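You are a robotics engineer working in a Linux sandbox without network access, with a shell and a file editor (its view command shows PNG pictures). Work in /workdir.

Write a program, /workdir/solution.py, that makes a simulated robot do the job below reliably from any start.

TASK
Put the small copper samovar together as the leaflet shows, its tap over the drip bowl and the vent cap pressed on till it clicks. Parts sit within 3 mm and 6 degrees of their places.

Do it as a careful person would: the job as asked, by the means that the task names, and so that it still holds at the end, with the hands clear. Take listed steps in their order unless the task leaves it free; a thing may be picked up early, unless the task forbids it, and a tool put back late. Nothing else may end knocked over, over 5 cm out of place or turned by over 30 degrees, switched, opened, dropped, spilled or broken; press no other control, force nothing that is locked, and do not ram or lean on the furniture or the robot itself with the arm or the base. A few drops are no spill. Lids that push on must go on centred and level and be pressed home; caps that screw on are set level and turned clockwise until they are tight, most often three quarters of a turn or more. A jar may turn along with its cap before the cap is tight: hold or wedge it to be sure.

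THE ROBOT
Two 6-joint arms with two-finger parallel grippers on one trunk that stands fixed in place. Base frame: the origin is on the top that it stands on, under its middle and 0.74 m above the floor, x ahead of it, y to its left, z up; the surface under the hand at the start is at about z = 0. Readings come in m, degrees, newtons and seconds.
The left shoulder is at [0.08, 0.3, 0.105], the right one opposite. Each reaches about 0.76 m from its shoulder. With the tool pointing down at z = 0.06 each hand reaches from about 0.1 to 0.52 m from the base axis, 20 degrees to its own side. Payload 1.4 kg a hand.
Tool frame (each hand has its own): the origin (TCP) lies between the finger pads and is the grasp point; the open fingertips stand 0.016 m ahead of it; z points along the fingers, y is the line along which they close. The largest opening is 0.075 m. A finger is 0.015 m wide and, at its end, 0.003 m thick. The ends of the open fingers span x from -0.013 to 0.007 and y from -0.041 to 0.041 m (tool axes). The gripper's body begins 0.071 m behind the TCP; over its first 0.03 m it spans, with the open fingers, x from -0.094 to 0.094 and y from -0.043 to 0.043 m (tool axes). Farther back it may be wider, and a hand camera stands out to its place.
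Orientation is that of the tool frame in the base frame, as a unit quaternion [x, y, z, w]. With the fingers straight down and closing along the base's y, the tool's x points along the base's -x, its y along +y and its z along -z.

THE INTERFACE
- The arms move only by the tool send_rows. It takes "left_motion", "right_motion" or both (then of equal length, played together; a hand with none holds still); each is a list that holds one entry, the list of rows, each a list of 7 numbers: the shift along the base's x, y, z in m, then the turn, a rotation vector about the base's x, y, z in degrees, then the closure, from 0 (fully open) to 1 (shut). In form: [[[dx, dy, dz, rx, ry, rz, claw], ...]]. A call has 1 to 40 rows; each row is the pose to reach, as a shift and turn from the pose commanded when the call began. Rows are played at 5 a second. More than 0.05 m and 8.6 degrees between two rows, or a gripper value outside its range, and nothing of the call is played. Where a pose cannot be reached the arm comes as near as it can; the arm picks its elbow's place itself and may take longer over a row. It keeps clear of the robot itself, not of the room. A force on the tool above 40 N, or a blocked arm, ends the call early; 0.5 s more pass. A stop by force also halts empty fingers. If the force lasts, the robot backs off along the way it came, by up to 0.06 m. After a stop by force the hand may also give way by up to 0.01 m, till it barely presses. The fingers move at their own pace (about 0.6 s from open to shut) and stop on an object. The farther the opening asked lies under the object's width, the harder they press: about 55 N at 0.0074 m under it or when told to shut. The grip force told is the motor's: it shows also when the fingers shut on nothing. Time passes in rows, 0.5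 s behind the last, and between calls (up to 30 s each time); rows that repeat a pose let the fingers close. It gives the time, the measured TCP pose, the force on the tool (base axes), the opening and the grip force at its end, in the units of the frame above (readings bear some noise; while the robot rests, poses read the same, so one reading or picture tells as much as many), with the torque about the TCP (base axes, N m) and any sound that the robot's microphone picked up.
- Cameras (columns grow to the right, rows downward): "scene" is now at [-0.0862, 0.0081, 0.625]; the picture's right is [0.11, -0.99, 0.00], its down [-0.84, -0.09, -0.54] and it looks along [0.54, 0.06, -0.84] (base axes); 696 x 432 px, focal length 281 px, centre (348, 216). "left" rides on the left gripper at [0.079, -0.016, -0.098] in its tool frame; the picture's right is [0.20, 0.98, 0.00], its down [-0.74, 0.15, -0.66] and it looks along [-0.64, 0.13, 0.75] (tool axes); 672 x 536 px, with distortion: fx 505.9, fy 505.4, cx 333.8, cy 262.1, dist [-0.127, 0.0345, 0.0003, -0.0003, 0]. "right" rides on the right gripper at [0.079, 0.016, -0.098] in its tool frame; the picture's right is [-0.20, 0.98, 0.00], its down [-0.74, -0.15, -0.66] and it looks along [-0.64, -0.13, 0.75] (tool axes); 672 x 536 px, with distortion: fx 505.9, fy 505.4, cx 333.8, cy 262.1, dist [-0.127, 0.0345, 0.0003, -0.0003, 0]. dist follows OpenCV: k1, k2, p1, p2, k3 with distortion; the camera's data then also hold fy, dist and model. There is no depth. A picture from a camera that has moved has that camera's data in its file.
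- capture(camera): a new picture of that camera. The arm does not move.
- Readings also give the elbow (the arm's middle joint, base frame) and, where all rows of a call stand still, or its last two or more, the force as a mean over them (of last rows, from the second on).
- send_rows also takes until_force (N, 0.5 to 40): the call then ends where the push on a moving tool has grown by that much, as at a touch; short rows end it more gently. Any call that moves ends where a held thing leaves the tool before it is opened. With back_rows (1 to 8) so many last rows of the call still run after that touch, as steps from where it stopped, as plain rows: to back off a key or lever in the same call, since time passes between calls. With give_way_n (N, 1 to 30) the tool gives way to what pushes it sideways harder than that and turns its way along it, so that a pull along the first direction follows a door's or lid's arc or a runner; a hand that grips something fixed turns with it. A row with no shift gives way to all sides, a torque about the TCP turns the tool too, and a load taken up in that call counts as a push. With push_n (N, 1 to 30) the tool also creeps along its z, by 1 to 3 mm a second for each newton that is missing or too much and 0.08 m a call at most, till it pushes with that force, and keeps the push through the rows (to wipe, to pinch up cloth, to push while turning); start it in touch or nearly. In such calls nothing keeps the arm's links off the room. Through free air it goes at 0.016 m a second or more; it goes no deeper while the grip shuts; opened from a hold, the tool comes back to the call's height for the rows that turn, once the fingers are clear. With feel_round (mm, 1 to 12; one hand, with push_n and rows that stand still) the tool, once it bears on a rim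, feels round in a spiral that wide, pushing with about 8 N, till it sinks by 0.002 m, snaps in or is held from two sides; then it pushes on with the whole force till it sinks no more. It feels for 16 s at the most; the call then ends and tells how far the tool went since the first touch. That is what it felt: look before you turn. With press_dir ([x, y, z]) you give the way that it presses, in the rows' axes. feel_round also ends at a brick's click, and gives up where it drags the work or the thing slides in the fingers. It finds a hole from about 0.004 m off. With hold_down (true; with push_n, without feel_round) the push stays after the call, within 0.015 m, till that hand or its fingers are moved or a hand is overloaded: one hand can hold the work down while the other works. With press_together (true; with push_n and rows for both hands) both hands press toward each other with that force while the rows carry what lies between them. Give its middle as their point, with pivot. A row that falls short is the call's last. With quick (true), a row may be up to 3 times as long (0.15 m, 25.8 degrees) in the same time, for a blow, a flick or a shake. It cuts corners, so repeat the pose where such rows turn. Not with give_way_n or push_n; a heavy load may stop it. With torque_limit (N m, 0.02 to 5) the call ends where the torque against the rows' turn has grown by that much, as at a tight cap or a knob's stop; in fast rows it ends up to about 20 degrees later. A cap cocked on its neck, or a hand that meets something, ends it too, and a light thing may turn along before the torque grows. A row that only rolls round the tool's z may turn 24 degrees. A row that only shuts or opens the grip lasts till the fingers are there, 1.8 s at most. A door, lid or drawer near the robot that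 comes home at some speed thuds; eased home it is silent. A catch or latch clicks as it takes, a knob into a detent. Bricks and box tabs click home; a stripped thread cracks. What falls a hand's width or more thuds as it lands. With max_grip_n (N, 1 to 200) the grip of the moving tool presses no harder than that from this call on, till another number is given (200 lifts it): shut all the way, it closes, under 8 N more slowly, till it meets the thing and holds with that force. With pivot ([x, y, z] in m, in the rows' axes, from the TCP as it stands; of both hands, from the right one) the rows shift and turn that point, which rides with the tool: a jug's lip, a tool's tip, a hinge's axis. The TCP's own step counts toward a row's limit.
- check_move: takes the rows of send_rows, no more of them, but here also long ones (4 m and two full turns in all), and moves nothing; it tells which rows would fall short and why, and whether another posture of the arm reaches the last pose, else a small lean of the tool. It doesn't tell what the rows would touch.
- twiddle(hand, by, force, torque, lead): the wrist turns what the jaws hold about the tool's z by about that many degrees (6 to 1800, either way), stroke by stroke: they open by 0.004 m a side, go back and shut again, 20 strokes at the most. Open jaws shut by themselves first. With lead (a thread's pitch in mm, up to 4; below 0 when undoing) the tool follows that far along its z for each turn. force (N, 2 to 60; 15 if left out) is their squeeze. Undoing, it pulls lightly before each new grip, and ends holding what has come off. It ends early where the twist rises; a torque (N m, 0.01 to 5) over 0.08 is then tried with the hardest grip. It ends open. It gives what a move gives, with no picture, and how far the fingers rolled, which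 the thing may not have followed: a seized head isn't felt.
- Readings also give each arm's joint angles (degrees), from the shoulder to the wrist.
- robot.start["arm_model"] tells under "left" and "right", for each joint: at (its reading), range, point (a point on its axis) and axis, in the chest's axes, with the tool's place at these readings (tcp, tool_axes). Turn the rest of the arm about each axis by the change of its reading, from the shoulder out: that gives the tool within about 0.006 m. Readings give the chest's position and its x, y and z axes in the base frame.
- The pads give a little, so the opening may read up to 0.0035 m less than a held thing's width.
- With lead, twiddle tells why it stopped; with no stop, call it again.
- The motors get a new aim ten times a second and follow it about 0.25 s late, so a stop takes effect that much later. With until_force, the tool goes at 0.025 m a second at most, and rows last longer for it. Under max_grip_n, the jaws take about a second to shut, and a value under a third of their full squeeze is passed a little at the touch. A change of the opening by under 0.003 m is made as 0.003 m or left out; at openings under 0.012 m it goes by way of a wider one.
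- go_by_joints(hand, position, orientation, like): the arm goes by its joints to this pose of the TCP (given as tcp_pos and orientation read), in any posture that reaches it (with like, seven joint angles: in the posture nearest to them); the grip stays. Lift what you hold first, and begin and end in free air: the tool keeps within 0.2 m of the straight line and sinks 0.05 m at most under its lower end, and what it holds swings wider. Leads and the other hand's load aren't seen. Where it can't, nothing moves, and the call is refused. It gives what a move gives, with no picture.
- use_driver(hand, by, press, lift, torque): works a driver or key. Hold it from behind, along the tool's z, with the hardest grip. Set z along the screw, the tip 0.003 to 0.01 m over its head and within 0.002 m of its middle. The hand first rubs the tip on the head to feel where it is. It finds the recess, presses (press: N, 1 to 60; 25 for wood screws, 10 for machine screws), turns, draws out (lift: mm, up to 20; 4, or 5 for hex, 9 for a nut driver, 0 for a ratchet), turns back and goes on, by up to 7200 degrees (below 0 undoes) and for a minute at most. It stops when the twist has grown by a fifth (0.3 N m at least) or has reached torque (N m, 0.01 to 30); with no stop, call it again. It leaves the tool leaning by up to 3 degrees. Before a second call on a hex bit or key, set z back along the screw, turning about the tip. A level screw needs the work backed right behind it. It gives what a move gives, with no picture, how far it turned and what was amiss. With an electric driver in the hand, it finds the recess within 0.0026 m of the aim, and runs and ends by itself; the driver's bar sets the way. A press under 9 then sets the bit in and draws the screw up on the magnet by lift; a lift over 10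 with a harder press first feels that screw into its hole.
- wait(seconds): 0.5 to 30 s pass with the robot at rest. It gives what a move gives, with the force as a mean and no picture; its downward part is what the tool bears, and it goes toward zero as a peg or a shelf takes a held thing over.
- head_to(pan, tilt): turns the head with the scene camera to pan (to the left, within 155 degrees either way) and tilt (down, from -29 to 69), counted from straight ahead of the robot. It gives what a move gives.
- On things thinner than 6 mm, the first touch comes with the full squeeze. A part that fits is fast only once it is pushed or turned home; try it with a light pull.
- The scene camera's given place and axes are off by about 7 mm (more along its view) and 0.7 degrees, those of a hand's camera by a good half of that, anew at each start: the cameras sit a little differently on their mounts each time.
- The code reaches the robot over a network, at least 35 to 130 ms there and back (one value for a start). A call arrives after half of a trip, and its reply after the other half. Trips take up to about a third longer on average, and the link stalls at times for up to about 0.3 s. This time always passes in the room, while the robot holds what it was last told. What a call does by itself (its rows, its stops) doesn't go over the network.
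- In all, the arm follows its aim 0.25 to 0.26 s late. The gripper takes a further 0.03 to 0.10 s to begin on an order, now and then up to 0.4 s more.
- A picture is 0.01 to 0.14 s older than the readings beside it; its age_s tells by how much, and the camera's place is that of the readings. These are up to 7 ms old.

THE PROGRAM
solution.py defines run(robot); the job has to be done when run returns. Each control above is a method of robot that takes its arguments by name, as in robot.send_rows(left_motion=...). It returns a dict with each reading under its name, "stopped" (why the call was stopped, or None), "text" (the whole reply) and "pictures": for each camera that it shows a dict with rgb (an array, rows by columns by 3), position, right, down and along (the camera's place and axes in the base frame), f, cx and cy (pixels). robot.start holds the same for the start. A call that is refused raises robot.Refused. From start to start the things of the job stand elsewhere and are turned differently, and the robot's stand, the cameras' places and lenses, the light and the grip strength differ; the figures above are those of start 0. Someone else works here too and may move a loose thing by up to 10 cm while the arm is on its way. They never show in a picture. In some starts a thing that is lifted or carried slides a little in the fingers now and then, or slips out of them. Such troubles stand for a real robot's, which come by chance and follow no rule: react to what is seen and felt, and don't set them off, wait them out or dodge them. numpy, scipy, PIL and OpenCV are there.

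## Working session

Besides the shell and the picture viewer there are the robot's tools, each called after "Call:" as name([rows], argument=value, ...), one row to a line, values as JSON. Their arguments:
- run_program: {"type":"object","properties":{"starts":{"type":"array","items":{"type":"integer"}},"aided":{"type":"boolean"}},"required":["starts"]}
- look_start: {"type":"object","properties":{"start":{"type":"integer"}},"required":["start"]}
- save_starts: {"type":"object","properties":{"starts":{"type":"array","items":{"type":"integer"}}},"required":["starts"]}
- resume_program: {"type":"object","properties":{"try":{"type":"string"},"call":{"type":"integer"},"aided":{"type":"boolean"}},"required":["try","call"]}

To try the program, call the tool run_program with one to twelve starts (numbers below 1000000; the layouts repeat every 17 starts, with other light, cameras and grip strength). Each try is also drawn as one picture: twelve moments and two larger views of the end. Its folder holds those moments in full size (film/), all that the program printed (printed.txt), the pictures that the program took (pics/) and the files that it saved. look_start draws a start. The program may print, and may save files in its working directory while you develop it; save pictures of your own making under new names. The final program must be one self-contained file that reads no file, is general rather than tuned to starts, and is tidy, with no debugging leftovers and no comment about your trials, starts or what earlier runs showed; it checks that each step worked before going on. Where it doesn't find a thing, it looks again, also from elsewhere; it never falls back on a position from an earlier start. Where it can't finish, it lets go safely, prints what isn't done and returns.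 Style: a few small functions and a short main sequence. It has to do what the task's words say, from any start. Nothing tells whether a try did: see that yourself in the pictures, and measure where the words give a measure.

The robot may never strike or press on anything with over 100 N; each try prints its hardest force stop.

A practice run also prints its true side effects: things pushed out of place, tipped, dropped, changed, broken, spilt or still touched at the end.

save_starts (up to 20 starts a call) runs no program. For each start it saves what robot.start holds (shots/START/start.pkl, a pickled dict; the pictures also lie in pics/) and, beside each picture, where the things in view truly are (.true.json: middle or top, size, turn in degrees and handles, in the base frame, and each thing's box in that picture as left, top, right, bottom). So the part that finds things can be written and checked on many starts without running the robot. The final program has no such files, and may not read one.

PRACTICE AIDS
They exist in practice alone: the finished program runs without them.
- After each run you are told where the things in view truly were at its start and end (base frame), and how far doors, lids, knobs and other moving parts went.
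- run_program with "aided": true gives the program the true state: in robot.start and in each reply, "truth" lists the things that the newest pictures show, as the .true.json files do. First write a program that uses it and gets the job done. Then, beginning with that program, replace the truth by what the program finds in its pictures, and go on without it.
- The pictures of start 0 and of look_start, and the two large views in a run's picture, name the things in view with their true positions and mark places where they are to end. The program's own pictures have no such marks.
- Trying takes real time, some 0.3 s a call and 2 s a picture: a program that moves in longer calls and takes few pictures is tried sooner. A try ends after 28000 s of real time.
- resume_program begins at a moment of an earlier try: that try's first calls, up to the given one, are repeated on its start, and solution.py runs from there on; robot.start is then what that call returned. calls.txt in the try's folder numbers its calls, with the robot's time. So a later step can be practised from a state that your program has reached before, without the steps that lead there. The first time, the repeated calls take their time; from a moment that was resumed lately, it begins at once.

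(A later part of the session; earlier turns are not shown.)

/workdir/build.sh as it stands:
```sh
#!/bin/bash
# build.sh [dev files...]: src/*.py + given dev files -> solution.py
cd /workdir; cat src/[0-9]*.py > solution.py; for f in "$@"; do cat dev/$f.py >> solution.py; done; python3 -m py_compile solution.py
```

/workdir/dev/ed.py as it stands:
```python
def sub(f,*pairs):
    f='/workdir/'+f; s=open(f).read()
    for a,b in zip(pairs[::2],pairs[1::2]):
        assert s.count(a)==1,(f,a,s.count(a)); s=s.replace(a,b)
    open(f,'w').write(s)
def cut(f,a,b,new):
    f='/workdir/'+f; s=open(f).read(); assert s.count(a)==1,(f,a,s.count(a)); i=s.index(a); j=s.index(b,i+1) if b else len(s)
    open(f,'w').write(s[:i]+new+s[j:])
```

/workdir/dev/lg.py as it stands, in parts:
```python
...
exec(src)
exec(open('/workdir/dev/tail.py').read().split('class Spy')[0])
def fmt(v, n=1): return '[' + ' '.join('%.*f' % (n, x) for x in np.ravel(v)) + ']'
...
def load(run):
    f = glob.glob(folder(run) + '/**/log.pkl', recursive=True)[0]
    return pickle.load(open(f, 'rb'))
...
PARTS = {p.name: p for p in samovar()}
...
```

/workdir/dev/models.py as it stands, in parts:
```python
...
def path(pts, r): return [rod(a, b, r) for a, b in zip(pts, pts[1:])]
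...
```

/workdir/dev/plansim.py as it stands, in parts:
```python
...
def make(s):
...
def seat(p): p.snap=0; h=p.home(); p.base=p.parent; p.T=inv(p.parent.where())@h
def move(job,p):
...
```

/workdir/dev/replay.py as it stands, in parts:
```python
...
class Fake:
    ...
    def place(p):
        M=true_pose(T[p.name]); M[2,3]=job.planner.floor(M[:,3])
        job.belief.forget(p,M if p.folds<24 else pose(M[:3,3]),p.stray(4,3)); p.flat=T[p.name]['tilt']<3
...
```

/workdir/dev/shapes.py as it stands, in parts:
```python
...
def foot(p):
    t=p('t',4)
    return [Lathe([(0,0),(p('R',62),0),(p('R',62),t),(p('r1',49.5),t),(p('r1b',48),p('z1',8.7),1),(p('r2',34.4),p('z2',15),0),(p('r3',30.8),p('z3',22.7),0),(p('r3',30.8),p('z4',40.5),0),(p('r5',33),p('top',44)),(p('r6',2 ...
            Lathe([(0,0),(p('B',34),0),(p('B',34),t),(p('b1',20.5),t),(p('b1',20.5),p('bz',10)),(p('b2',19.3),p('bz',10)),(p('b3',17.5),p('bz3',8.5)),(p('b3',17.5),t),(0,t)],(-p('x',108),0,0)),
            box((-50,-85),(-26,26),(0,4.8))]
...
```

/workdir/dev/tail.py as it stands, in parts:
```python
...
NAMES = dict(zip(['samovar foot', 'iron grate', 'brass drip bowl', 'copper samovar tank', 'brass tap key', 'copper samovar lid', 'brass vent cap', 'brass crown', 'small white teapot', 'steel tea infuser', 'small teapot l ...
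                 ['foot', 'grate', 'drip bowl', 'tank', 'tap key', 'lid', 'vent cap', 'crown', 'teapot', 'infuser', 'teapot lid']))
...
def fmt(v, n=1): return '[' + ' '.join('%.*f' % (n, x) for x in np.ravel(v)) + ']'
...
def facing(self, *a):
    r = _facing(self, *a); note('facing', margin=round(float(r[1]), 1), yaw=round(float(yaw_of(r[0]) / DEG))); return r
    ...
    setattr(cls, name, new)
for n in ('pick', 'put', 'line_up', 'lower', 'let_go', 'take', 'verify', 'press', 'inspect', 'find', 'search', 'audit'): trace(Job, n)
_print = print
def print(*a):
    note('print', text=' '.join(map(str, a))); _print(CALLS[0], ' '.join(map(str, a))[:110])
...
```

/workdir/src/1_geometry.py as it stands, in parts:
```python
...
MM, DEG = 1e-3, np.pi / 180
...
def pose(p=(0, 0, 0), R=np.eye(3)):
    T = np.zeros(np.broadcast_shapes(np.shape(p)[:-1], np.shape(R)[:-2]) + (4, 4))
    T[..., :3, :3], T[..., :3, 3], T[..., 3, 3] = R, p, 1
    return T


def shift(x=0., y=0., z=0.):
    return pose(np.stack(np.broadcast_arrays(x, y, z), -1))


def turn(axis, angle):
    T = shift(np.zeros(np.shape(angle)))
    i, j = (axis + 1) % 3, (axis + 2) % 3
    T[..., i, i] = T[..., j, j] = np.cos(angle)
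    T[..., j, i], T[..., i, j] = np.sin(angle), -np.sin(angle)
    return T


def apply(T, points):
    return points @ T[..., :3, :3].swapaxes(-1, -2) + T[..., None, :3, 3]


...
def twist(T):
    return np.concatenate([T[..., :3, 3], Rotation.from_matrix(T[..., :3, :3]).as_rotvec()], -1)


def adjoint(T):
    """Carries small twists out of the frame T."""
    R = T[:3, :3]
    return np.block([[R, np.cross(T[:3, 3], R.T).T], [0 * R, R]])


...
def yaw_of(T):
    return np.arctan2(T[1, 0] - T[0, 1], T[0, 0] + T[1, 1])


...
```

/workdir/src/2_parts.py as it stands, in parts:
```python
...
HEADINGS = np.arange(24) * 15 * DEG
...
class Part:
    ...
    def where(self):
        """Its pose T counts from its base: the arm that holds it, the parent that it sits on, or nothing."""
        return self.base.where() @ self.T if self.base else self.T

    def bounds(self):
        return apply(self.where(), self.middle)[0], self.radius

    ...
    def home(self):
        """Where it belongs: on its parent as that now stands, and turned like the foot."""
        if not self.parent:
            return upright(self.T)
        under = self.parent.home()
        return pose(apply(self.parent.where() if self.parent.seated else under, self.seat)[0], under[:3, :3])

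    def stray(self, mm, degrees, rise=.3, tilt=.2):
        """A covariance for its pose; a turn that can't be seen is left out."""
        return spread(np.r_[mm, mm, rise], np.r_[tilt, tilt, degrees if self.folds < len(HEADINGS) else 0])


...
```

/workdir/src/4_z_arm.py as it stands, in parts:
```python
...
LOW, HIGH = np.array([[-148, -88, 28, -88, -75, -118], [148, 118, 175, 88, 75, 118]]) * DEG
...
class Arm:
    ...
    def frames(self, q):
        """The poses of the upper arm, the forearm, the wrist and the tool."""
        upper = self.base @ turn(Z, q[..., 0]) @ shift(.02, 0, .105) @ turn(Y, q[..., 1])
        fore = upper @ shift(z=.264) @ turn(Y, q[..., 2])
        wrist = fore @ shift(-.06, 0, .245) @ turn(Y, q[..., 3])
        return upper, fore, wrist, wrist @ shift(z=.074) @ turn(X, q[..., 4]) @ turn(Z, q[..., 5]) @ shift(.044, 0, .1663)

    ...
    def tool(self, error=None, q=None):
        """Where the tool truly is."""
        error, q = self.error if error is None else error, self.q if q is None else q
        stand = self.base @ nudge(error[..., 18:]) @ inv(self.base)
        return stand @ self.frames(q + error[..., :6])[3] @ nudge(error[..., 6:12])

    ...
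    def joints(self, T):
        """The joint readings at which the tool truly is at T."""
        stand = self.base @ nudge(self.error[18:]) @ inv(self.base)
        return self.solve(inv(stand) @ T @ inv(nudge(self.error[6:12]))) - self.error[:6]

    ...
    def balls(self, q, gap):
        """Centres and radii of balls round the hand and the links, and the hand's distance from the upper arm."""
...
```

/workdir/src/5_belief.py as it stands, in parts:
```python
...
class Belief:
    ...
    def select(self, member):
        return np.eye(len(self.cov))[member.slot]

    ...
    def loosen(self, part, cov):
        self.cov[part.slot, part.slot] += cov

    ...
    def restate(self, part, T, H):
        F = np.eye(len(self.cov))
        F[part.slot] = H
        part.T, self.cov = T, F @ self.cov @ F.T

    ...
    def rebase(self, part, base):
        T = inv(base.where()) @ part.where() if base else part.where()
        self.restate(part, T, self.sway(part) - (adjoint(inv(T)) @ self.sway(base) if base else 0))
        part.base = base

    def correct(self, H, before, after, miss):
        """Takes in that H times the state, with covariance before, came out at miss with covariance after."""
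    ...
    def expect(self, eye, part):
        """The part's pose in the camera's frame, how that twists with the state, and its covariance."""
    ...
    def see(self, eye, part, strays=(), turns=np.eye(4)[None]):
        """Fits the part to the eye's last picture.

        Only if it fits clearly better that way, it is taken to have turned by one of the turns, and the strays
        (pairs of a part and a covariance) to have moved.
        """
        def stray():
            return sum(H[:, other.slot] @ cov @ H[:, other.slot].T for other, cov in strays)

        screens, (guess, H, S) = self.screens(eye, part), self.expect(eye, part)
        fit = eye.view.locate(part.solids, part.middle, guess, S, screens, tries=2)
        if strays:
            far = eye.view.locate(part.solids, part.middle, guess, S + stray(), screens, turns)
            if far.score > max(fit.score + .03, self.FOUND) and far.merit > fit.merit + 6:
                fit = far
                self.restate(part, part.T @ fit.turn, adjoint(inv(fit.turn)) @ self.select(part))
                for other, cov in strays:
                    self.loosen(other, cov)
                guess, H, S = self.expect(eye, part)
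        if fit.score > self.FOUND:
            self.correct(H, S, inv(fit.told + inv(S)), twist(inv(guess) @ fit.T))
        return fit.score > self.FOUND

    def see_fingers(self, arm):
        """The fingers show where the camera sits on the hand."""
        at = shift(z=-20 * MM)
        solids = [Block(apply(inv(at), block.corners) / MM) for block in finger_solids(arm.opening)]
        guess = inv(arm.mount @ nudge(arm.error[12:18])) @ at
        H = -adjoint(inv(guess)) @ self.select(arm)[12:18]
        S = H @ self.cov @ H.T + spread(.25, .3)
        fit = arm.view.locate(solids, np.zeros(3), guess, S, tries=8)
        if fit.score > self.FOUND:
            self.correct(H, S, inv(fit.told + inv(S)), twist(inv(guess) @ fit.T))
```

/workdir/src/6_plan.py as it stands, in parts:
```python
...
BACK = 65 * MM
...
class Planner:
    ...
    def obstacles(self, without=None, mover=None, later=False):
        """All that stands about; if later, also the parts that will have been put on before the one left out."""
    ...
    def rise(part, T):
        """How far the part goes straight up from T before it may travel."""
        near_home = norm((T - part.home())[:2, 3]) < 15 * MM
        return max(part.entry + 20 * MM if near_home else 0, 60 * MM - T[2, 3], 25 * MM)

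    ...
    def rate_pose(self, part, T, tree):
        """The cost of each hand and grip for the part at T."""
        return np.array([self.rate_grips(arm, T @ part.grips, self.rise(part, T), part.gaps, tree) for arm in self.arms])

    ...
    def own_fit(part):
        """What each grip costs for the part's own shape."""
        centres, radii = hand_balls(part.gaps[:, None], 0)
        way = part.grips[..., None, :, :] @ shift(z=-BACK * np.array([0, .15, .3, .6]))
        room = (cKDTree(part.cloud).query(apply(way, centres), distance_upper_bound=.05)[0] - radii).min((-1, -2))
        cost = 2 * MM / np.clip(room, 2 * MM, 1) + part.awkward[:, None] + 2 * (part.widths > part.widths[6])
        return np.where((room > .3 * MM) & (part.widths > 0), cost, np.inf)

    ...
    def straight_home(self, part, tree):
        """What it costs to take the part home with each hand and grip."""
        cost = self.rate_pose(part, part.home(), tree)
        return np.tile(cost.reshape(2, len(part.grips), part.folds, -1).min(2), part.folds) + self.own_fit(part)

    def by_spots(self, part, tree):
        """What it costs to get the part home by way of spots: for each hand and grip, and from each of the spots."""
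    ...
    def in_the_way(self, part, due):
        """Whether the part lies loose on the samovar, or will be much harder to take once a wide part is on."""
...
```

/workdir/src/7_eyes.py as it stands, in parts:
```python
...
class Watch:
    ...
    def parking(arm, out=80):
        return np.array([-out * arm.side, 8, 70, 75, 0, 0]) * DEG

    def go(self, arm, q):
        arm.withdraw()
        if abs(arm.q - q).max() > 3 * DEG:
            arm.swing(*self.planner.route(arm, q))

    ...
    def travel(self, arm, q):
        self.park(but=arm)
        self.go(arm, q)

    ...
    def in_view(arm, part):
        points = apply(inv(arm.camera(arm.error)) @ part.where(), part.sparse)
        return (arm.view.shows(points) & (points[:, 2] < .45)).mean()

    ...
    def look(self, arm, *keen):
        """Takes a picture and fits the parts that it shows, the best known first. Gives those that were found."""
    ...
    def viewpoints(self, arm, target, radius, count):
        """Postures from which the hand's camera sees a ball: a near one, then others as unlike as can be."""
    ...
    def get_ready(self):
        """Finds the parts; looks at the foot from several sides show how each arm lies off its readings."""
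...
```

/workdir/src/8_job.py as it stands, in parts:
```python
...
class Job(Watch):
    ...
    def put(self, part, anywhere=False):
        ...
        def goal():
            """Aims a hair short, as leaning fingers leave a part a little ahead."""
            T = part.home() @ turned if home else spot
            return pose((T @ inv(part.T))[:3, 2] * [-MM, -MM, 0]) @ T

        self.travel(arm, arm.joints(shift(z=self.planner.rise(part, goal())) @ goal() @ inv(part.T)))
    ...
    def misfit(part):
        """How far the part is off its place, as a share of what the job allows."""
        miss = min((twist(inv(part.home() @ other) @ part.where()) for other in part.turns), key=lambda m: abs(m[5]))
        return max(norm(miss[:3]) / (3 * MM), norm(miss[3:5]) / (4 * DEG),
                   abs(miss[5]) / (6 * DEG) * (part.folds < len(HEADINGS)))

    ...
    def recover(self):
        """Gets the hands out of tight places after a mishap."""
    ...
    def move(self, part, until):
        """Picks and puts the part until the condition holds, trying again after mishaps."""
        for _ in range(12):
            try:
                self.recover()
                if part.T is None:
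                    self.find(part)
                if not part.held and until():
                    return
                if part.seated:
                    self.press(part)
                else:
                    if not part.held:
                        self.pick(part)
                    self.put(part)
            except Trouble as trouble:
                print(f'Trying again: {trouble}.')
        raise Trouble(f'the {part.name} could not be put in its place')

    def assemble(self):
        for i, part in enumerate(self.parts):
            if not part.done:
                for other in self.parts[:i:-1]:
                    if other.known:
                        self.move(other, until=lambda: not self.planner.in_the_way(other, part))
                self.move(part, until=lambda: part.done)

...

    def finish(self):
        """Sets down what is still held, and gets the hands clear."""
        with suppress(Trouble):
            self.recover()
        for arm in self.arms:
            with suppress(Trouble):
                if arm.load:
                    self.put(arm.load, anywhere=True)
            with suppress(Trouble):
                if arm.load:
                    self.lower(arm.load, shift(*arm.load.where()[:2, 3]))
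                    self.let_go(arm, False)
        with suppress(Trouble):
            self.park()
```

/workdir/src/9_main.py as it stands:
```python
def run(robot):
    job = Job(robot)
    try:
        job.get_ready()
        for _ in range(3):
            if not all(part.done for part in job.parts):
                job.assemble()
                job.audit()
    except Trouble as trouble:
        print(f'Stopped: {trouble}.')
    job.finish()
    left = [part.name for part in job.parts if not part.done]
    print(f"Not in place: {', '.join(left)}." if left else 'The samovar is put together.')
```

```bash
cd /workdir; export OMP_NUM_THREADS=1; cat > dev/fin.py <<'E'
"""fin.py prefix: final true offsets from the foot"""
from lg import *
OFF={'foot':-.040,'tank':-.0262}
def axis(n,t): return np.array(t['centre'][:2])-OFF.get(n,0)*np.array([np.cos((t['yaw']+90)*DEG),np.sin((t['yaw']+90)*DEG)])
for d in sorted(sum([glob.glob('/workdir/runs/%s*'%a) for a in sys.argv[1:]],[])):
    if not glob.glob(d+'/**/log.pkl',recursive=True): continue
    L=load(d); last={}
    for e in L:
        if e[0]=='call':
            for t in e[4].get('truth') or []: last[NAMES.get(t['name'],t['name'])]=t
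    if not last or last['teapot lid']['centre'][2]<.24: continue
    F=turn(Z,(last['foot']['yaw']+90)*DEG)[:2,:2]; o=[]
    for n,p in list(PARTS.items())[3:]:
        m=((axis(n,last[n])-axis('foot',last['foot']))@F-p.seat[:2])/MM
        o.append('%s %+.0f,%+.0f'%(n.split()[-1][:4],*m)+(' y%+d'%((last[n]['yaw']-last['foot']['yaw']+90)%180-90) if p.folds<24 else ''))
    print(d.split('/')[-1],'foot y%+d'%(last['foot']['yaw']+90),*o,sep=' | ')
E
python3 dev/fin.py 019 020 021; cat runs/021_start34/calls.txt | tail -3
```

```text
019_start25 | foot y+0 | tank -1,+0 y+0 | key +0,-1 y+1 | lid +1,+1 y+0 | cap +1,+1 | crow +1,+0 | teap +2,-1 y-1 | infu +3,+0 | lid +3,+0
019_start26 | foot y+0 | tank +0,-0 y-1 | key +0,+0 y+2 | lid +1,-1 y+0 | cap +1,+0 | crow +0,-1 | teap +1,-1 y-1 | infu +2,-1 | lid +2,-1
019_start28 | foot y+0 | tank +1,+0 y+1 | key +1,-1 y+0 | lid +2,+0 y-1 | cap +2,-1 | crow +1,+1 | teap +1,+0 y+0 | infu +2,+0 | lid +2,-1
019_start32 | foot y+0 | tank +0,+0 y+0 | key +1,+0 y-2 | lid +0,+0 y+0 | cap +0,+0 | crow +1,+0 | teap +1,+0 y+1 | infu +3,-1 | lid +3,-1
020_start31 | foot y+0 | tank +0,+0 y+1 | key +0,-1 y+1 | lid +1,+0 y+0 | cap +1,+0 | crow +0,+1 | teap -1,+1 y+0 | infu -1,+2 | lid -1,+2
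021_start34 | foot y+0 | tank -1,+0 y+0 | key +0,-1 y+1 | lid +0,+1 y+0 | cap +0,+1 | crow +0,+0 | teap -1,+0 y+0 | infu -1,+0 | lid +0,+0
021_start35 | foot y+0 | tank +0,+0 y+0 | key +1,+0 y-1 | lid +0,+1 y+0 | cap +0,+2 | crow +1,+0 | teap +2,+1 y+0 | infu +3,+0 | lid +3,+0
021_start38 | foot y+0 | tank +1,+0 y+1 | key +1,-1 y+2 | lid +2,+0 y+0 | cap +2,-1 | crow +1,+0 | teap +2,-1 y+0 | infu +2,-1 | lid +3,-1
021_start39 | foot y+0 | tank +0,+1 y+5 | key +1,-6 y+6 | lid +1,+2 y+5 | cap +1,+6 | crow +1,+1 | teap +1,+1 y+3 | infu +1,+0 | lid +2,+0
407 703.6 s capture
408 709.2 s send_rows
409 711.0 s send_rows
```

```bash
cd /workdir; python3 - <<'E'
import sys; sys.path.insert(0,'dev')
from ed import *
sub('src/2_parts.py',
'''        """Where it belongs: on its parent as that now stands, and turned like the foot."""
''','''        """Where it belongs: turned like the foot, on its parent as that stands, but so that the play doesn't add up."""
''',
'''        return pose(apply(self.parent.where() if self.parent.seated else under, self.seat)[0], under[:3, :3])
''','''        off = (self.parent.where() - under) * (1 if self.seat[:2].any() else .75) if self.parent.seated else 0
        return pose(apply(under + off, self.seat)[0], under[:3, :3])
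''')
sub('src/5_belief.py',
'''            self.correct(H, S, inv(fit.told + inv(S)), twist(inv(guess) @ fit.T))
        return fit.score > self.FOUND
''','''            self.correct(H, S, inv(fit.told + inv(S)), twist(inv(guess) @ fit.T))
            if strays and part.folds == 1:
                self.see_turn(eye, part, screens)
        return fit.score > self.FOUND

    def see_turn(self, eye, part, screens):
        """A turn about its axis shows only in a part's handles and knobs, so these are tried by themselves."""
        other, margin = eye.view.facing(part.solids, self.expect(eye, part)[0], screens, np.arange(-24, 25, 2) * DEG)
        if margin > 8 and abs(yaw_of(other)) > 3 * DEG:
            self.restate(part, part.T @ other, adjoint(inv(other)) @ self.select(part))
            self.loosen(part, part.stray(0, 2, 0, 0))
''')
sub('src/8_job.py',
'''            return pose((T @ inv(part.T))[:3, 2] * [-MM, -MM, 0]) @ T
''','''            return pose((T @ inv(part.T))[:3, :3] @ (.4, 0, -1) * [MM, MM, 0]) @ T
''',
'''        for _ in range(12):
            try:
                self.recover()
                if part.T is None:
''','''        for attempt in range(12):
            try:
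                self.recover()
                if part.T is None or attempt % 4 == 3 and not part.base:
''')
cut('src/8_job.py','    def assemble(self):','    def finish(self):','''    def put_on(self, part):
        for other in self.parts[:self.parts.index(part):-1]:
            if other.known:
                self.move(other, until=lambda: not self.planner.in_the_way(other, part))
        self.move(part, until=lambda: part.done)

    def look_over(self):
        """Looks at the tank and the teapot with both hands."""
        for arm, part in product(self.arms, (self.parts[3], self.parts[-3])):
            for q in self.viewpoints(arm, *part.bounds(), 1):
                with suppress(Trouble):
                    self.travel(arm, q)
                    self.look(arm, *[p for p in self.parts if p.folds < len(HEADINGS) and self.in_view(arm, p) > .5])

    def audit(self):
        """What has come off its place counts as loose again, with all that sits over it."""
        for i, part in enumerate(self.parts):
            if part.parent and part.seated and self.misfit(part) > .85:
                print(f'Going back: the {part.name} has come off its place.')
                for other in [part] if part.seat[:2].any() else self.parts[:i - 1:-1]:
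                    if other.seated and not other.fast:
                        self.belief.rebase(other, None)
                        other.flat = False

    def undone(self):
        return [part for part in self.parts if not part.done]

''')
open('src/9_main.py','w').write('''def run(robot):
    job = Job(robot)
    try:
        job.get_ready()
        for _ in range(3 * len(job.parts)):
            if job.undone():
                job.put_on(job.undone()[0])
                if not job.undone():
                    job.look_over()
                job.audit()
    except Trouble as trouble:
        print(f'Stopped: {trouble}.')
    job.finish()
    left = ', '.join(part.name for part in job.undone())
    print(f'Not in place: {left}.' if left else 'The samovar is put together.')
''')
sub('dev/tail.py',"'search', 'audit')","'search', 'look_over')")
E
grep -n "audit" dev/*.py | cut -c1-120; export OMP_NUM_THREADS=1; (python3 dev/plansim.py 0,1,2,3,4,5,6,7,8 > /tmp/o1 2>&1 & python3 dev/plansim.py 16,9,10,11,12,13,14,15 > /tmp/o2 2>&1; wait); cat /tmp/o1 /tmp/o2
```

```text
dev/yw.py:7:            if e[2] in ('>pick','>put','>press','>audit'): cur=e[2][1:]+' '+str(e[3]['part'])
0 grate:L10 bowl:L0 tank:L-30vvv(2.5) key:R40evv lid:R40vvv cap:R30vvL30vvv crown:R40v teapot:R50vv infuser:L40v lid:L40vv 56s
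1 grate:L20 bowl:L20v tank:L20vvR30 key:R20v lid:R40vvv cap:R30vv crown:R30vv teapot:R40v infuser:L40v lid:L40vvv 40s
2 grate:R30^v bowl:L20 tank:L30vv key:L30v lid:R-30vv cap:R20^vvv crown:R30v teapot:R20R40v infuser:R40vvv lid:L40vvvv 40s
3 grate:R20v bowl:R20 tank:R40 tap k:? lid:R30vv cap:R20^vv crown:R30vvv teapot:R20vR40vv infuser:R40vv lid:R40v(3.8) 31s
4 grate:L20v bowl:R20 tank:L30v key:R30vv lid:R30vvvv cap:L30vvvv crown:R30v teapot:R20R40v infuser:L40vv lid:R40v 36s
5 grate:L20vv bowl:L20 tank:L30vv key:R20v lid:R40vvv cap:R40vvvv crown:R30vv teapot:R20R40v infuser:R50vvv lid:L40vvv 39s
6 grate:L20 bowl:L20vvv tank:L30vv key:L20 lid:R40vv cap:R30v crown:R30vv teapot:R40v infuser:L40vv lid:L40vv 24s
7 grate:L20v bowl:L20vvv tank:L40vvv key:R30vv lid:R30vvvv cap:R30 crown:R30vv teapot:L30vvvvL40v infuser:L40v lid:L40vvv 33s
8 grate:L20v bowl:L20vv tank:L30v key:R30 lid:R20vvR30v cap:L30vvvv crown:R30v teapot:R40v infuser:L40v lid:R40vv 30s
16 grate:L20v drip :? [tap key R40v] tank:L30v key:R30v lid:R40vvv cap: FAIL(no grip reaches the vent cap) crown:R50v teapot:L40vvv infuser:L40vv lid:L50vv 66s
9 grate:L20 bowl:L10 [tap key R30] tank:L30v key:R20v lid:R40vvv cap:R30vv crown:R30v teapot:R40v infuser:R50vv lid:L40vvvv 53s
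10 grate:R20v bowl:L10 [vent cap L10v] tank:L30vv key:R30vv lid:R40vvv cap:L20^v crown:R30v teapot:L40vvvv infuser:R50vvv lid:L50vvv 62s
11 grate:L20 bowl:L20 [vent cap L30v] tank:L30v key:R30vv lid:R40vvv cap:L30vv crown:R30v teapot:R40v infuser:R50vvv lid:L40vv 58s
12 grate:L20v bowl:L10 tank:L30vv key:R30v lid:R50vvv cap:L20v crown:R40v teapot:L40vvv infuser: FAIL(no grip reaches the infuser) lid:R50v 29s
13 grate:L20 bowl:L20 tank:L30vv key:R30v lid:R40vvv cap:L30vvv crown:R40v teapot:L50vvv infuser:R50vvL40vvvv lid:L40v 40s
14 grate:L20v bowl:L20 [vent cap L20] tank:L20vL30v key:R30 lid:R50vvv cap:L30v crown:R40v teapot:L40vvv infuser:L40v lid:R50v 65s
15 grate:L20 bowl:L20 tank:L20L30v key:R-30vvL20vvv lid:R20L30vvvvv cap:L40vv crown:R40 teapot:L20vvvL40vv infuser:L40vv lid:R50v 77s
```

```bash
cd /workdir; cat > /tmp/t2.py <<'E'
import sys; sys.path.insert(0,'/workdir/dev')
from plansim import *
s,k=int(sys.argv[1]),int(sys.argv[2])
job=make(s); pl=job.planner; p=job.parts[k]
for o in job.parts[1:k]:
    seat(o)
print('tray',fmt(pl.tray[:3,3]/MM), 'part',fmt(p.T[:3,3]/MM),[ (o.name,fmt(o.T[:2,3]/MM,0)) for o in job.parts[k+1:]])
tree=pl.obstacles(p); n=22 if p.lying else 12; p0=-80 if p.lying else -30
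now=pl.rate_pose(p,p.T,tree); fit=pl.own_fit(p); later=pl.obstacles(p,later=True)
home=pl.straight_home(p,later); rb=pl.by_spots(p,later)[0]
print('now',np.isfinite(now).sum(),'fit',np.isfinite(fit).sum(),'now+fit',np.isfinite(now+fit).sum(),'home',np.isfinite(home).sum(),'roundabout',np.isfinite(rb).sum())
for c in np.argwhere(np.isfinite(now))[:14]: c=tuple(c); print('LR'[c[0]],c[1]%n*10+p0,c[1]//n,c[2]*15,'now %.1f fit %.1f home %.1f rb %.1f'%(now[c],fit[c[1:]],home[c],rb[c]))
if not np.isfinite(now+fit).any():
  for a in job.arms:
    tools=p.T@p.grips; out=[]
    q=a.joints(tools); slack=np.minimum(q-LOW,HIGH-q).min(-1)
    for g in range(len(p.grips)):
        for h in range(24):
            if slack[g,h]>2*DEG:
                c,r,self_=a.balls(q[g,h],p.gaps[h]); d=tree.query(c)[0]-r; f=c[:,2]-r
                out.append((min(d.min(),f.min(),self_),a.name[0],g%n*10+p0,h*15,'slack %.0f'%(slack[g,h]/DEG),'room %.1f floor %.1f self %.0f'%(d.min()/MM,f.min()/MM,self_/MM),'ball',d.argmin(),fmt(c[d.argmin()]/MM,0)))
    for o in sorted(out,reverse=True)[:4]: print(*o[1:])
E
export OMP_NUM_THREADS=1; python3 /tmp/t2.py 16 6; python3 /tmp/t2.py 12 9
```

```text
tray [380.0 110.0 0.0] part [562.0 -73.0 7.6] [('crown', '[526 -235]'), ('teapot', '[154 -46]'), ('infuser', '[300 219]'), ('teapot lid', '[339 -266]')]
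now 3 fit 1056 now+fit 3 home 144 roundabout 1944
R 120 0 0 now 3.9 fit 4.3 home inf rb inf
R 130 0 0 now 3.8 fit 4.3 home inf rb inf
R 130 1 0 now 3.8 fit 5.3 home inf rb inf
tray [380.0 110.0 0.0] part [152.0 286.0 0.0] [('teapot lid', '[431 -271]')]
now 0 fit 288 now+fit 0 home 192 roundabout 480
l -30 45 slack 16 room 11.1 floor 29.8 self 10 ball 30 [127 304 36]
l -20 45 slack 19 room 11.3 floor 29.6 self 2 ball 30 [127 305 34]
l -30 30 slack 15 room 16.6 floor 29.8 self 0 ball 30 [132 310 36]
l -30 60 slack 17 room 6.9 floor 29.8 self -1 ball 30 [123 297 36]
r 50 135 slack 12 room 6.9 floor 20.5 self 196 ball 22 [121 251 147]
r 60 105 slack 49 room -1.2 floor -3.8 self 231 ball 22 [113 253 145]
r 50 120 slack 36 room -4.8 floor 20.5 self 216 ball 22 [113 260 147]
r 60 135 slack 23 room -8.4 floor -3.8 self 213 ball 13 [239 176 23]
```

View /workdir/shots/12/pics/000_scene.png

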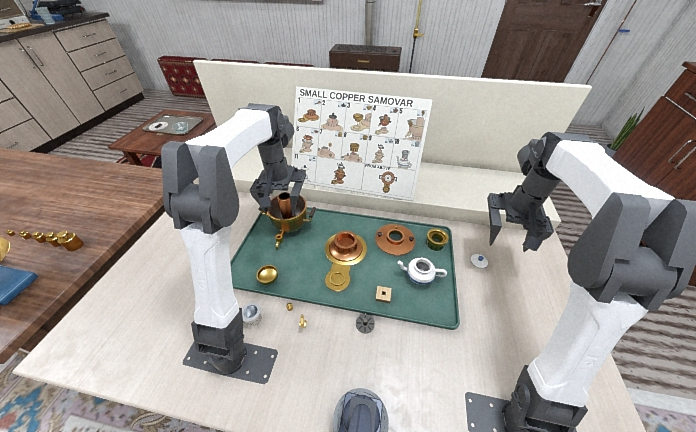

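```bash
cd /workdir; cat > /tmp/t3.py <<'E'
import sys; sys.path.insert(0,'/workdir/dev')
from plansim import *
job=make(16); pl=job.planner; p=job.parts[6]
for o in job.parts[1:6]: seat(o)
later=pl.obstacles(p,later=True)
spots,free=pl.spots(p,later)
for T,f in list(zip(spots[:,0],free))[10:]:
    r=pl.rate_pose(p,T,later)
    print(fmt(T[:3,3]/MM,0),'%.0f'%(np.arctan2(T[1,2],T[0,2])/DEG),f.sum(),[sorted(set(g%22*10-80 for g in np.argwhere(np.isfinite(r[a]))[:,0].tolist())) for a in (0,1)])
job=make(12); pl=job.planner; p=job.parts[9]
for o in job.parts[1:9]: seat(o)
tree=pl.obstacles(p)
for ai,g,h in ((0,0,3),(0,1,3),(1,8,9),(1,7,9),(1,8,10)):
    a=job.arms[ai]; tool=p.T@p.grips[g,h]
    st=np.r_[tool@shift(z=-BACK*np.array([0,.25,.6,1])),shift(z=pl.rise(p,p.T)*np.array([.4,1]))@tool]
    q=a.joints(st); c,r,s=a.balls(q,p.gaps[h]); d=tree.query(c)[0]-r
    print(a.name,g*10-30,h*15,'slack',fmt(np.minimum(q-LOW,HIGH-q).min(-1)/DEG,0),np.minimum(q-LOW,HIGH-q).argmin(-1),'room',fmt(d.min(-1)/MM,0),d.argmin(-1),'self',fmt(s/MM,0),fmt(q[0]/DEG,0))
E
OMP_NUM_THREADS=1 python3 /tmp/t3.py | head -50
```

```text
[331 0 14] 0 24 [[120], [120]]
[334 -6 14] 45 24 [[120], [120, 130]]
[340 -9 14] 90 24 [[], [120, 130]]
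[346 -6 14] 135 24 [[-80, -70, -60, -50], [-80, -70, -60, 80, 90, 100, 110, 120, 130]]
[349 0 14] 180 0 [[-60], [-60]]
[346 6 14] -135 24 [[-60, 60, 70], [-60, -50]]
[340 9 14] -90 24 [[80, 90], [-70, -60, -50, -40]]
[334 6 14] -45 24 [[100, 110, 120, 130], [-80, -70, -60, -50, 60, 70, 80, 90, 100, 110, 120]]
[291 -80 14] 0 24 [[80, 90, 100, 110, 120], [70, 80, 90, 100, 110]]
[294 -86 14] 45 24 [[-80, 80, 90, 100, 110], [80, 90, 100, 110, 120, 130]]
[300 -89 14] 90 0 [[-80, -70, -60, -50], [70, 80, 90, 100, 110, 120, 130]]
[306 -86 14] 135 24 [[-80, -70, -60], [-80, -70, -60, -50, 70, 80, 90, 100, 110, 120]]
[309 -80 14] 180 24 [[-80, -70, -60, 80], [-80, -70]]
[306 -74 14] -135 24 [[-80, -70, 60, 70, 80, 90, 100], [-80, -70, -60, -50, -40]]
[300 -71 14] -90 24 [[90, 100, 110, 120, 130], [-80, -70, -60, -50, -40, 60, 70]]
[294 -74 14] -45 24 [[100, 110, 120], [-80, -70, -60, 60, 70, 80, 90, 100, 110, 120, 130]]
[371 -60 14] 0 24 [[100, 110, 120, 130], [80, 90, 100, 110, 120, 130]]
[374 -66 14] 45 24 [[120, 130], [100, 110, 120, 130]]
[380 -69 14] 90 24 [[-80], [110, 120, 130]]
[386 -66 14] 135 24 [[-80, -70, -60, -50], [-80, -70, -60, -50, -40, 70, 80, 90, 100, 110]]
[389 -60 14] 180 24 [[-80, -70, -60, -50], [-80, -70, -60, -50]]
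[386 -54 14] -135 24 [[-60, 60, 70], [-80, -70, -60, -50, -40]]
[380 -51 14] -90 24 [[90, 100], [-80, -70, -60, -50, 60, 70, 80]]
[374 -54 14] -45 24 [[100, 110, 120, 130], [-80, -70, 60, 70, 80, 90, 100, 110, 120, 130]]
[411 0 14] 0 24 [[], []]
[414 -6 14] 45 24 [[], [130]]
[420 -9 14] 90 0 [[], []]
[426 -6 14] 135 24 [[], []]
[429 0 14] 180 24 [[], []]
[426 6 14] -135 24 [[], [-50, -40]]
[420 9 14] -90 24 [[], [-40]]
[414 6 14] -45 24 [[], [60, 70]]
left -30 45 slack [16 12 7 2 10 1] [3 3 3 3 3 3] room [11 17 27 37 11 11] [30 30 30 30 30 30] self [10 12 17 22 9 -2] [23 -0 136 72 11 -20]
left -20 45 slack [19 15 9 4 12 3] [3 3 3 3 3 3] room [11 15 22 29 11 12] [30 30 30 30 30 30] self [2 9 13 15 3 -2] [20 -11 140 69 8 -24]
right 50 135 slack [12 12 13 11 3 -14] [2 2 2 2 2 2] room [7 20 19 11 15 19] [22 22 13 13 22 24] self [196 194 191 186 189 172] [72 61 40 52 -43 -52]
right 40 135 slack [-14 -14 -14 -14 -14 -14] [2 2 2 2 2 2] room [-6 4 24 26 1 23] [22 22 22 13 22 18] self [172 167 160 152 166 157] [74 72 14 72 -34 -54]
right 50 150 slack [-14 -14 -14 -14 -14 -14] [2 2 2 2 2 2] room [13 9 3 -2 21 36] [13 13 13 13 13 25] self [160 155 147 139 154 145] [71 74 14 80 -49 -73]
```

```bash
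cd /workdir; cat > /tmp/t3.py <<'E'
import sys; sys.path.insert(0,'/workdir/dev')
from plansim import *
job=make(16); pl=job.planner; p=job.parts[6]
for o in job.parts[1:6]: seat(o)
tree=pl.obstacles(p,later=True)
r=pl.rate_pose(p,p.home(),tree); print([(int(a),int(g%22*10-80),int(g//22),int(h*15)) for a,g,h in np.argwhere(np.isfinite(r))])
print('fit',fmt(pl.own_fit(p)[:,0]))
for a in job.arms:
  out=[]
  for g in (3,4,13,14,15,25,26,35,36,37):
    for h in range(24):
      tool=p.home()@p.grips[g,h]
      st=np.r_[tool@shift(z=-BACK*np.array([0,.25,.6,1])),shift(z=pl.rise(p,p.home())*np.array([.4,1]))@tool]
      q=a.joints(st); sl=np.minimum(q-LOW,HIGH-q).min()
      if sl>2*DEG:
        c,r,s=a.balls(q,p.gaps[h]); d=tree.query(c)[0]-r; i=np.unravel_index(d.argmin(),d.shape)
        out.append((d.min(),a.name,g%22*10-80,g//22,h*15,'slack %.0f room %.1f'%(sl/DEG,d.min()/MM),int(i[0]),int(i[1]),fmt((c[i]-job.foot.T[:3,3])/MM,0),'r%.0f'%(r[i[1]]/MM)))
  for o in sorted(out,reverse=True)[:8]: print(*o[1:])
E
OMP_NUM_THREADS=1 python3 /tmp/t3.py | head -50
```

```text
[(0, 20, 0, 330), (0, 20, 0, 345), (0, 30, 0, 0), (0, 30, 0, 15), (0, 30, 0, 345), (0, 40, 0, 0), (0, 20, 1, 330), (0, 20, 1, 345), (0, 30, 1, 0), (0, 30, 1, 15), (0, 30, 1, 345), (0, 40, 1, 0)]
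fit [4.3 4.3 4.3 3.7 2.8 2.0 1.3 0.8 0.5 0.3 0.3 0.5 0.8 1.3 2.0 2.8 3.8 4.3 4.3 4.3 4.3 4.3 5.3 5.3 5.3 4.7 3.8 3.0 2.3 1.8 1.5 1.3 1.3 1.5 1.8 2.3 3.0 3.8 4.7 5.3 5.3 5.3 5.3 5.3]
left 50 1 0 slack 45 room 1.2 1 54 [16 17 161] r3
left -40 1 90 slack 3 room 0.3 0 34 [27 5 143] r2
left -50 1 90 slack 6 room 0.1 0 34 [27 5 142] r2
left 60 1 270 slack 3 room 0.1 0 39 [27 5 141] r2
left 50 0 0 slack 45 room -0.2 2 30 [11 16 160] r1
left -50 0 90 slack 7 room -0.2 0 36 [27 2 142] r2
left -40 0 90 slack 4 room -0.3 0 36 [27 2 142] r2
left 50 0 270 slack 2 room -0.3 0 37 [27 3 141] r2
right -50 1 285 slack 5 room 0.8 0 29 [27 -2 143] r1
right 70 1 105 slack 7 room 0.3 0 28 [27 -2 141] r1
right 70 1 90 slack 18 room 0.1 0 38 [27 -3 140] r2
right 60 1 90 slack 26 room 0.1 0 38 [27 -5 141] r2
right 50 1 90 slack 9 room 0.0 0 38 [27 -6 142] r2
right 70 0 105 slack 7 room -0.0 0 26 [27 -1 141] r1
right -50 0 285 slack 5 room -0.2 0 31 [27 -0 142] r1
right 70 0 90 slack 18 room -0.2 0 38 [27 -3 137] r2
```

```bash
cd /workdir; cat > dev/probe.py <<'E'


def run(robot):
    import pickle
    job = Job(robot); arm = job.arms[0]; rng = np.random.default_rng(1); out = []
    job.go(job.arms[1], job.parking(job.arms[1]))
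    while len(out) < 130:
        a, r = rng.uniform(-1.2, .6), rng.uniform(.07, .17)
        T = shift(*(arm.base[:2, 3] + r * np.array([np.cos(a), np.sin(a)])), rng.uniform(.03, .13)) @ turn(Z, a + rng.uniform(-1.3, 1.3)) @ turn(Y, np.pi - rng.uniform(-45, 10) * DEG)
        q = arm.joints(T)
        if np.minimum(q - LOW, HIGH - q).min() < 3 * DEG: continue
        c, rad, own = arm.balls(q, .059)
        if not -.04 < own < .012 or (c[:, 2] - rad).min() < 0: continue
        way = np.array([T @ shift(z=0), T]); way[0, :3, 3] += [.12 * np.cos(a), .12 * np.sin(a), 0]
        rows = np.c_[way[:, :3, 3] - arm.aim[:3, 3], twist(way @ inv(arm.aim))[:, 3:] / DEG, [.2] * 2]
        try: t = robot.check_move(left_motion=[rows.tolist()])['text']
        except robot.Refused as e: t = 'REFUSED ' + str(e)
        out.append((own, q, T, t))
    pickle.dump(out, open('probe.pkl', 'wb'))
E
./build.sh probe
```

```text
(no output)
```

Call:
run_program(starts=[12], aided=true)

```text
start 12: the program crashed; ended at 0 s after 0 calls; force stops 0; side effects: none; picture: runs/022_start12/film.png
truly, at the start (base frame, m): iron grate middle [0.191, 0.02, 0.012], turned 142.0 degrees; brass drip bowl middle [0.26, 0.293, 0.019], turned 180.0 degrees; copper samovar tank middle [0.429, 0.3, 0.07], turned -90.0 degrees; brass tap key middle [0.158, 0.162, 0.022], turned 18.0 degrees; copper samovar lid middle [0.46, -0.03, 0.02], turned -90.0 degrees; brass crown middle [0.47, -0.15, 0.024], turned -90.0 degrees; small white teapot middle [0.345, -0.105, 0.034], turned -90.0 degrees; steel tea infuser middle [0.152, 0.286, 0.02], turned 109.0 degrees; small teapot lid middle [0.431, -0.271, 0.013], turned 111.0 degrees; brass vent cap middle [0.194, 0.21, 0.009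], turned 133.0 degrees; samovar foot middle [0.36, 0.11, 0.028], turned -90.0 degrees; green tray middle [0.38, 0.11, 0.01], turned -90.0 degrees; samovar leaflet middle [0.693, 0.134, 0.193], turned -93.0 degrees
truly, at the end (base frame, m): iron grate middle [0.191, 0.02, 0.012], turned 142.0 degrees; brass drip bowl middle [0.26, 0.293, 0.019], turned 180.0 degrees; copper samovar tank middle [0.429, 0.3, 0.07], turned -90.0 degrees; brass tap key middle [0.158, 0.162, 0.022], turned 18.0 degrees; copper samovar lid middle [0.46, -0.03, 0.02], turned -90.0 degrees; brass crown middle [0.47, -0.15, 0.024], turned -90.0 degrees; small white teapot middle [0.345, -0.105, 0.034], turned -90.0 degrees; steel tea infuser middle [0.152, 0.286, 0.02], turned 109.0 degrees; small teapot lid middle [0.431, -0.271, 0.013], turned 111.0 degrees; brass vent cap middle [0.194, 0.21, 0.009], turned 133.0 degrees; samovar foot middle [0.36, 0.11, 0.028], turned -90.0 degrees; green tray middle [0.38, 0.11, 0.01], turned -90.0 degrees; samovar leaflet middle [0.693, 0.134, 0.193], turned -93.0 degrees
Traceback (most recent call last):
  File "solution.py", line 1592, in run
    job.go(job.arms[1], job.parking(job.arms[1]))
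    ~~~~~~^^^^^^^^^^^^^^^^^^^^^^^^^^^^^^^^^^^^^^^
  File "solution.py", line 1141, in go
    arm.swing(*self.planner.route(arm, q))
               ~~~~~~~~~~~~~~~~~~^^^^^^^^
  File "solution.py", line 1091, in route
    tree, rng = self.obstacles(mover=arm), np.random.default_rng(0)
                ~~~~~~~~~~~~~~^^^^^^^^^^^
  File "solution.py", line 938, in obstacles
    points = [self.fixed, apply(self.tray, self.furniture)]
                          ~~~~~^^^^^^^^^^^^^^^^^^^^^^^^^^^
  File "solution.py", line 52, in apply
    return points @ T[..., :3, :3].swapaxes(-1, -2) + T[..., None, :3, 3]
                    ~^^^^^^^^^^^^^
TypeError: 'NoneType' object is not subscriptable
```

```bash
cd /workdir; sed -i '/job.go(job.arms\[1\]/d' dev/probe.py; ./build.sh probe
```

```text
(no output)
```

Call:
run_program(starts=[12], aided=true)

```text
start 12: the program ran to its end; ended at 7 s after 130 calls; force stops 0; side effects: none; picture: runs/023_start12/film.png
truly, at the start (base frame, m): iron grate middle [0.191, 0.02, 0.012], turned 142.0 degrees; brass drip bowl middle [0.26, 0.293, 0.019], turned 180.0 degrees; copper samovar tank middle [0.429, 0.3, 0.07], turned -90.0 degrees; brass tap key middle [0.158, 0.162, 0.022], turned 18.0 degrees; copper samovar lid middle [0.46, -0.03, 0.02], turned -90.0 degrees; brass crown middle [0.47, -0.15, 0.024], turned -90.0 degrees; small white teapot middle [0.345, -0.105, 0.034], turned -90.0 degrees; steel tea infuser middle [0.152, 0.286, 0.02], turned 109.0 degrees; small teapot lid middle [0.431, -0.271, 0.013], turned 111.0 degrees; brass vent cap middle [0.194, 0.21, 0.009], turned 133.0 degrees; samovar foot middle [0.36, 0.11, 0.028], turned -90.0 degrees; green tray middle [0.38, 0.11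, 0.01], turned -90.0 degrees; samovar leaflet middle [0.693, 0.134, 0.193], turned -93.0 degrees
truly, at the end (base frame, m): iron grate middle [0.191, 0.02, 0.012], turned 142.0 degrees; brass drip bowl middle [0.26, 0.293, 0.019], turned 180.0 degrees; copper samovar tank middle [0.429, 0.3, 0.07], turned -90.0 degrees; brass tap key middle [0.158, 0.162, 0.022], turned 18.0 degrees; copper samovar lid middle [0.46, -0.03, 0.02], turned -90.0 degrees; brass crown middle [0.47, -0.15, 0.024], turned -90.0 degrees; small white teapot middle [0.345, -0.105, 0.034], turned -90.0 degrees; steel tea infuser middle [0.152, 0.286, 0.02], turned 109.0 degrees; small teapot lid middle [0.431, -0.271, 0.013], turned 111.0 degrees; brass vent cap middle [0.194, 0.21, 0.009], turned 133.0 degrees; samovar foot middle [0.36, 0.11, 0.028], turned -90.0 degrees; green tray middle [0.38, 0.11, 0.01], turned -90.0 degrees; samovar leaflet middle [0.693, 0.134, 0.193], turned -93.0 degrees
```

```bash
cd /workdir; python3 - <<'E'
import pickle,glob,numpy as np,re,collections
o=pickle.load(open(glob.glob('runs/023_start12/**/probe.pkl',recursive=True)[0],'rb'))
o.sort(key=lambda e:e[0])
C=collections.Counter(re.sub(r'[-\d.]+','#',e[3])[:220] for e in o)
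for k,v in C.most_common(6): print(v,k)
print(' '.join('%d%s'%(e[0]*1000,'X' if ('itself' in e[3] or 'meet' in e[3]) else 's' if 'short' in e[3] else '') for e in o))
E
```

```text
73 every row is in reach
28 left hand would fall short: row # (row #: the arm would meet the robot's body; short by # m and # degrees; no clear posture reaches the last pose from here; it does with the tool turned by [#, #, #] degrees about the bas
20 left hand would fall short: row # (row #: the arm would meet the robot's body; short by # m and # degrees; no clear posture reaches the last pose from here)
7 left hand would fall short: row # (row #: joint # at its end (# is at the shoulder); short by # m and # degrees; another posture of the arm reaches the last pose)
2 left hand would fall short: row #, # (row #: joint # at its end (# is at the shoulder); short by # m and # degrees; no clear posture reaches the last pose from here; it does with the tool turned by [#, #, #] degrees abou
-36X -33X -33X -32X -32X -32X -31X -31X -31X -30X -30X -29X -27X -26 -26X -26 -26X -26X -26X -26X -25X -23 -22 -21 -21 -20 -20 -20X -20X -19X -19X -19 -19 -18 -18X -18 -17 -17 -17 -17X -16X -16s -16X -15X -15 -15X -15 -15X -15X -15 -15X -14 -13 -12 -12X -12X -12 -12 -12s -12 -11X -11 -10 -9s -9 -9 -9X -9 -8 -7X -7X -6 -6X -6 -6 -5X -5X -5 -4s -4 -3 -3 -3 -2 -2 -2 -2 -2 -1 -1 -1 -1 -1X 0 0 0X 0 0X 0X 0s 0X 0 2X 2 2 2 3 3 3 4 5 5 5 6 6 7 8X 8 8 8 9s 9 9 9 9 10s 11 11s 11s 11
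```

```bash
cd /workdir; cat > /tmp/t4.py <<'E'
import sys; sys.path.insert(0,'/workdir/dev')
from plansim import *
o=pickle.load(open(glob.glob('runs/023_start12/**/probe.pkl',recursive=True)[0],'rb'))
job=make(12); a=job.arms[0]; tree=cKDTree(job.planner.fixed); rows=[]
for own,q,T,t in o:
    if 'at its end' in t: continue
    c,r,_=a.balls(q,.059); d=tree.query(c)[0]-r; n=len(r)-8
    up=a.frames(q)[0]; loc=apply(inv(up),c[:n]); l2=loc.copy(); l2[:,2]-=np.clip(l2[:,2],0,.264); e=norm(l2,axis=1)-r[:n]-.05; k=e.argmin()
    rows.append((min(own,d[:n].min()),'X' if 'meet' in t else '.',own/MM,k,fmt(loc[k]/MM,0),d[:n].min()/MM,d[:n].argmin(),fmt((c[d[:n].argmin()]-a.base[:3,3])/MM,0), t.split('short by')[1][:8] if 'short by' in t else ''))
rows.sort(key=lambda r:r[0])
print(' '.join('%d%s'%(r[0]/MM,r[1]) for r in rows))
for r in rows:
    if (r[1]=='X' and r[0]>-.016) or (r[1]=='.' and r[0]<-.014): print('%s own %.0f b%d %s ped %.0f b%d %s %s'%r[1:])
E
OMP_NUM_THREADS=1 python3 /tmp/t4.py
```

```text
-36X -33X -33X -32X -32X -32X -31X -31X -31X -30X -30X -29X -27X -26. -26X -26. -26X -26X -26X -26X -25X -23. -22. -21. -21. -20. -20. -20X -20X -19X -19X -19. -19. -18. -18X -18. -17. -17. -17. -17X -16X -16X -15X -15. -15X -15. -15X -15X -15. -15X -14. -13. -12. -12X -12X -12. -12. -12. -11X -11. -10. -9. -9. -9X -9. -8. -7X -7X -6. -6X -6. -6. -5. -5X -5X -5. -3. -3. -3. -2. -2. -2X -2. -2. -2. -1. -1. -1. -1. 0. 0. 0X 0. 0X 0X 0. 0X 0. 2X 2. 2. 2. 3. 3. 3. 5. 5. 5. 6. 6. 7. 7X 8. 8. 8. 8. 9. 9. 9. 9. 11.
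. own -27 b13 [22 -45 59] ped -8 b13 [27 -42 168] 
. own -27 b13 [38 -33 79] ped 15 b13 [-25 -24 192] 
. own -23 b13 [45 -29 86] ped 25 b13 [5 -35 202] 
. own -23 b13 [50 23 66] ped 1 b13 [67 -6 175] 
. own -22 b13 [55 1 105] ped 33 b31 [38 -80 74] 
. own -21 b13 [56 1 69] ped 15 b13 [39 -9 191] 
. own -21 b13 [51 23 96] ped 31 b31 [59 -64 88] 
. own -21 b13 [53 19 75] ped 10 b13 [59 -34 184] 
. own -19 b13 [57 11 107] ped 35 b71 [80 -50 152] 
. own -19 b13 [56 14 73] ped 16 b13 [42 -29 193] 
. own -18 b13 [59 6 112] ped 35 b31 [90 -12 83] 
. own -18 b13 [45 -38 77] ped 11 b13 [77 4 180] 
. own -18 b13 [45 -39 101] ped 1 b38 [53 18 68] 
. own -18 b13 [51 -30 111] ped 20 b30 [71 28 93] 
. own -17 b13 [60 4 75] ped 16 b13 [54 -24 192] 
X own -16 b78 [37 -4 -17] ped -12 b8 [54 13 169]  0.026 m
. own -16 b13 [45 -42 94] ped 12 b78 [67 -29 153] 
X own -16 b13 [36 50 75] ped 6 b6 [20 -89 148]  0.028 m
. own -15 b13 [42 -45 81] ped 1 b44 [58 -0 44] 
X own -15 b62 [29 15 -20] ped -2 b86 [60 -4 149]  0.018 m
X own -15 b70 [30 11 -23] ped -7 b8 [58 -1 174]  0.021 m
. own -15 b8 [62 21 -0] ped -13 b8 [56 45 144] 
X own -15 b13 [44 44 44] ped -12 b13 [53 38 160]  0.006 m
. own -15 b13 [46 -42 73] ped 13 b13 [55 -8 190] 
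X own -13 b79 [39 17 -9] ped -0 b6 [64 -57 146]  0.02 m 
X own -13 b8 [65 21 11] ped -11 b8 [74 -11 146]  0.011 m
X own -11 b13 [46 46 59] ped 3 b13 [68 -47 162]  0.017 m
X own -9 b54 [35 2 -25] ped 4 b30 [59 3 80]  0.014 m
X own -7 b13 [50 49 91] ped 11 b79 [67 -29 145]  0.004 m
X own -7 b71 [43 12 -18] ped 3 b6 [80 -27 166]  0.014 m
X own -6 b70 [42 13 -20] ped -1 b86 [60 -16 148]  0.01 m 
X own -6 b8 [75 0 4] ped 5 b30 [33 -51 26]  0.018 m
X own -6 b8 [75 1 21] ped 4 b8 [59 68 140]  0.015 m
X own -1 b8 [80 -3 25] ped -3 b8 [68 -44 163]  0.01 m 
X own -0 b70 [49 -12 -22] ped 5 b30 [40 -45 58]  0.008 m
X own -0 b13 [66 39 86] ped 7 b25 [33 -89 19]  0.025 m
X own -0 b70 [49 10 -21] ped 7 b8 [57 44 184]  0.004 m
X own 1 b13 [51 59 61] ped 10 b13 [64 -54 174]  0.027 m
X own 2 b71 [56 3 -11] ped 5 b87 [65 -1 159]  0.005 m
X own 8 b13 [49 69 18] ped 8 b13 [80 -40 142]  0.016 m
```

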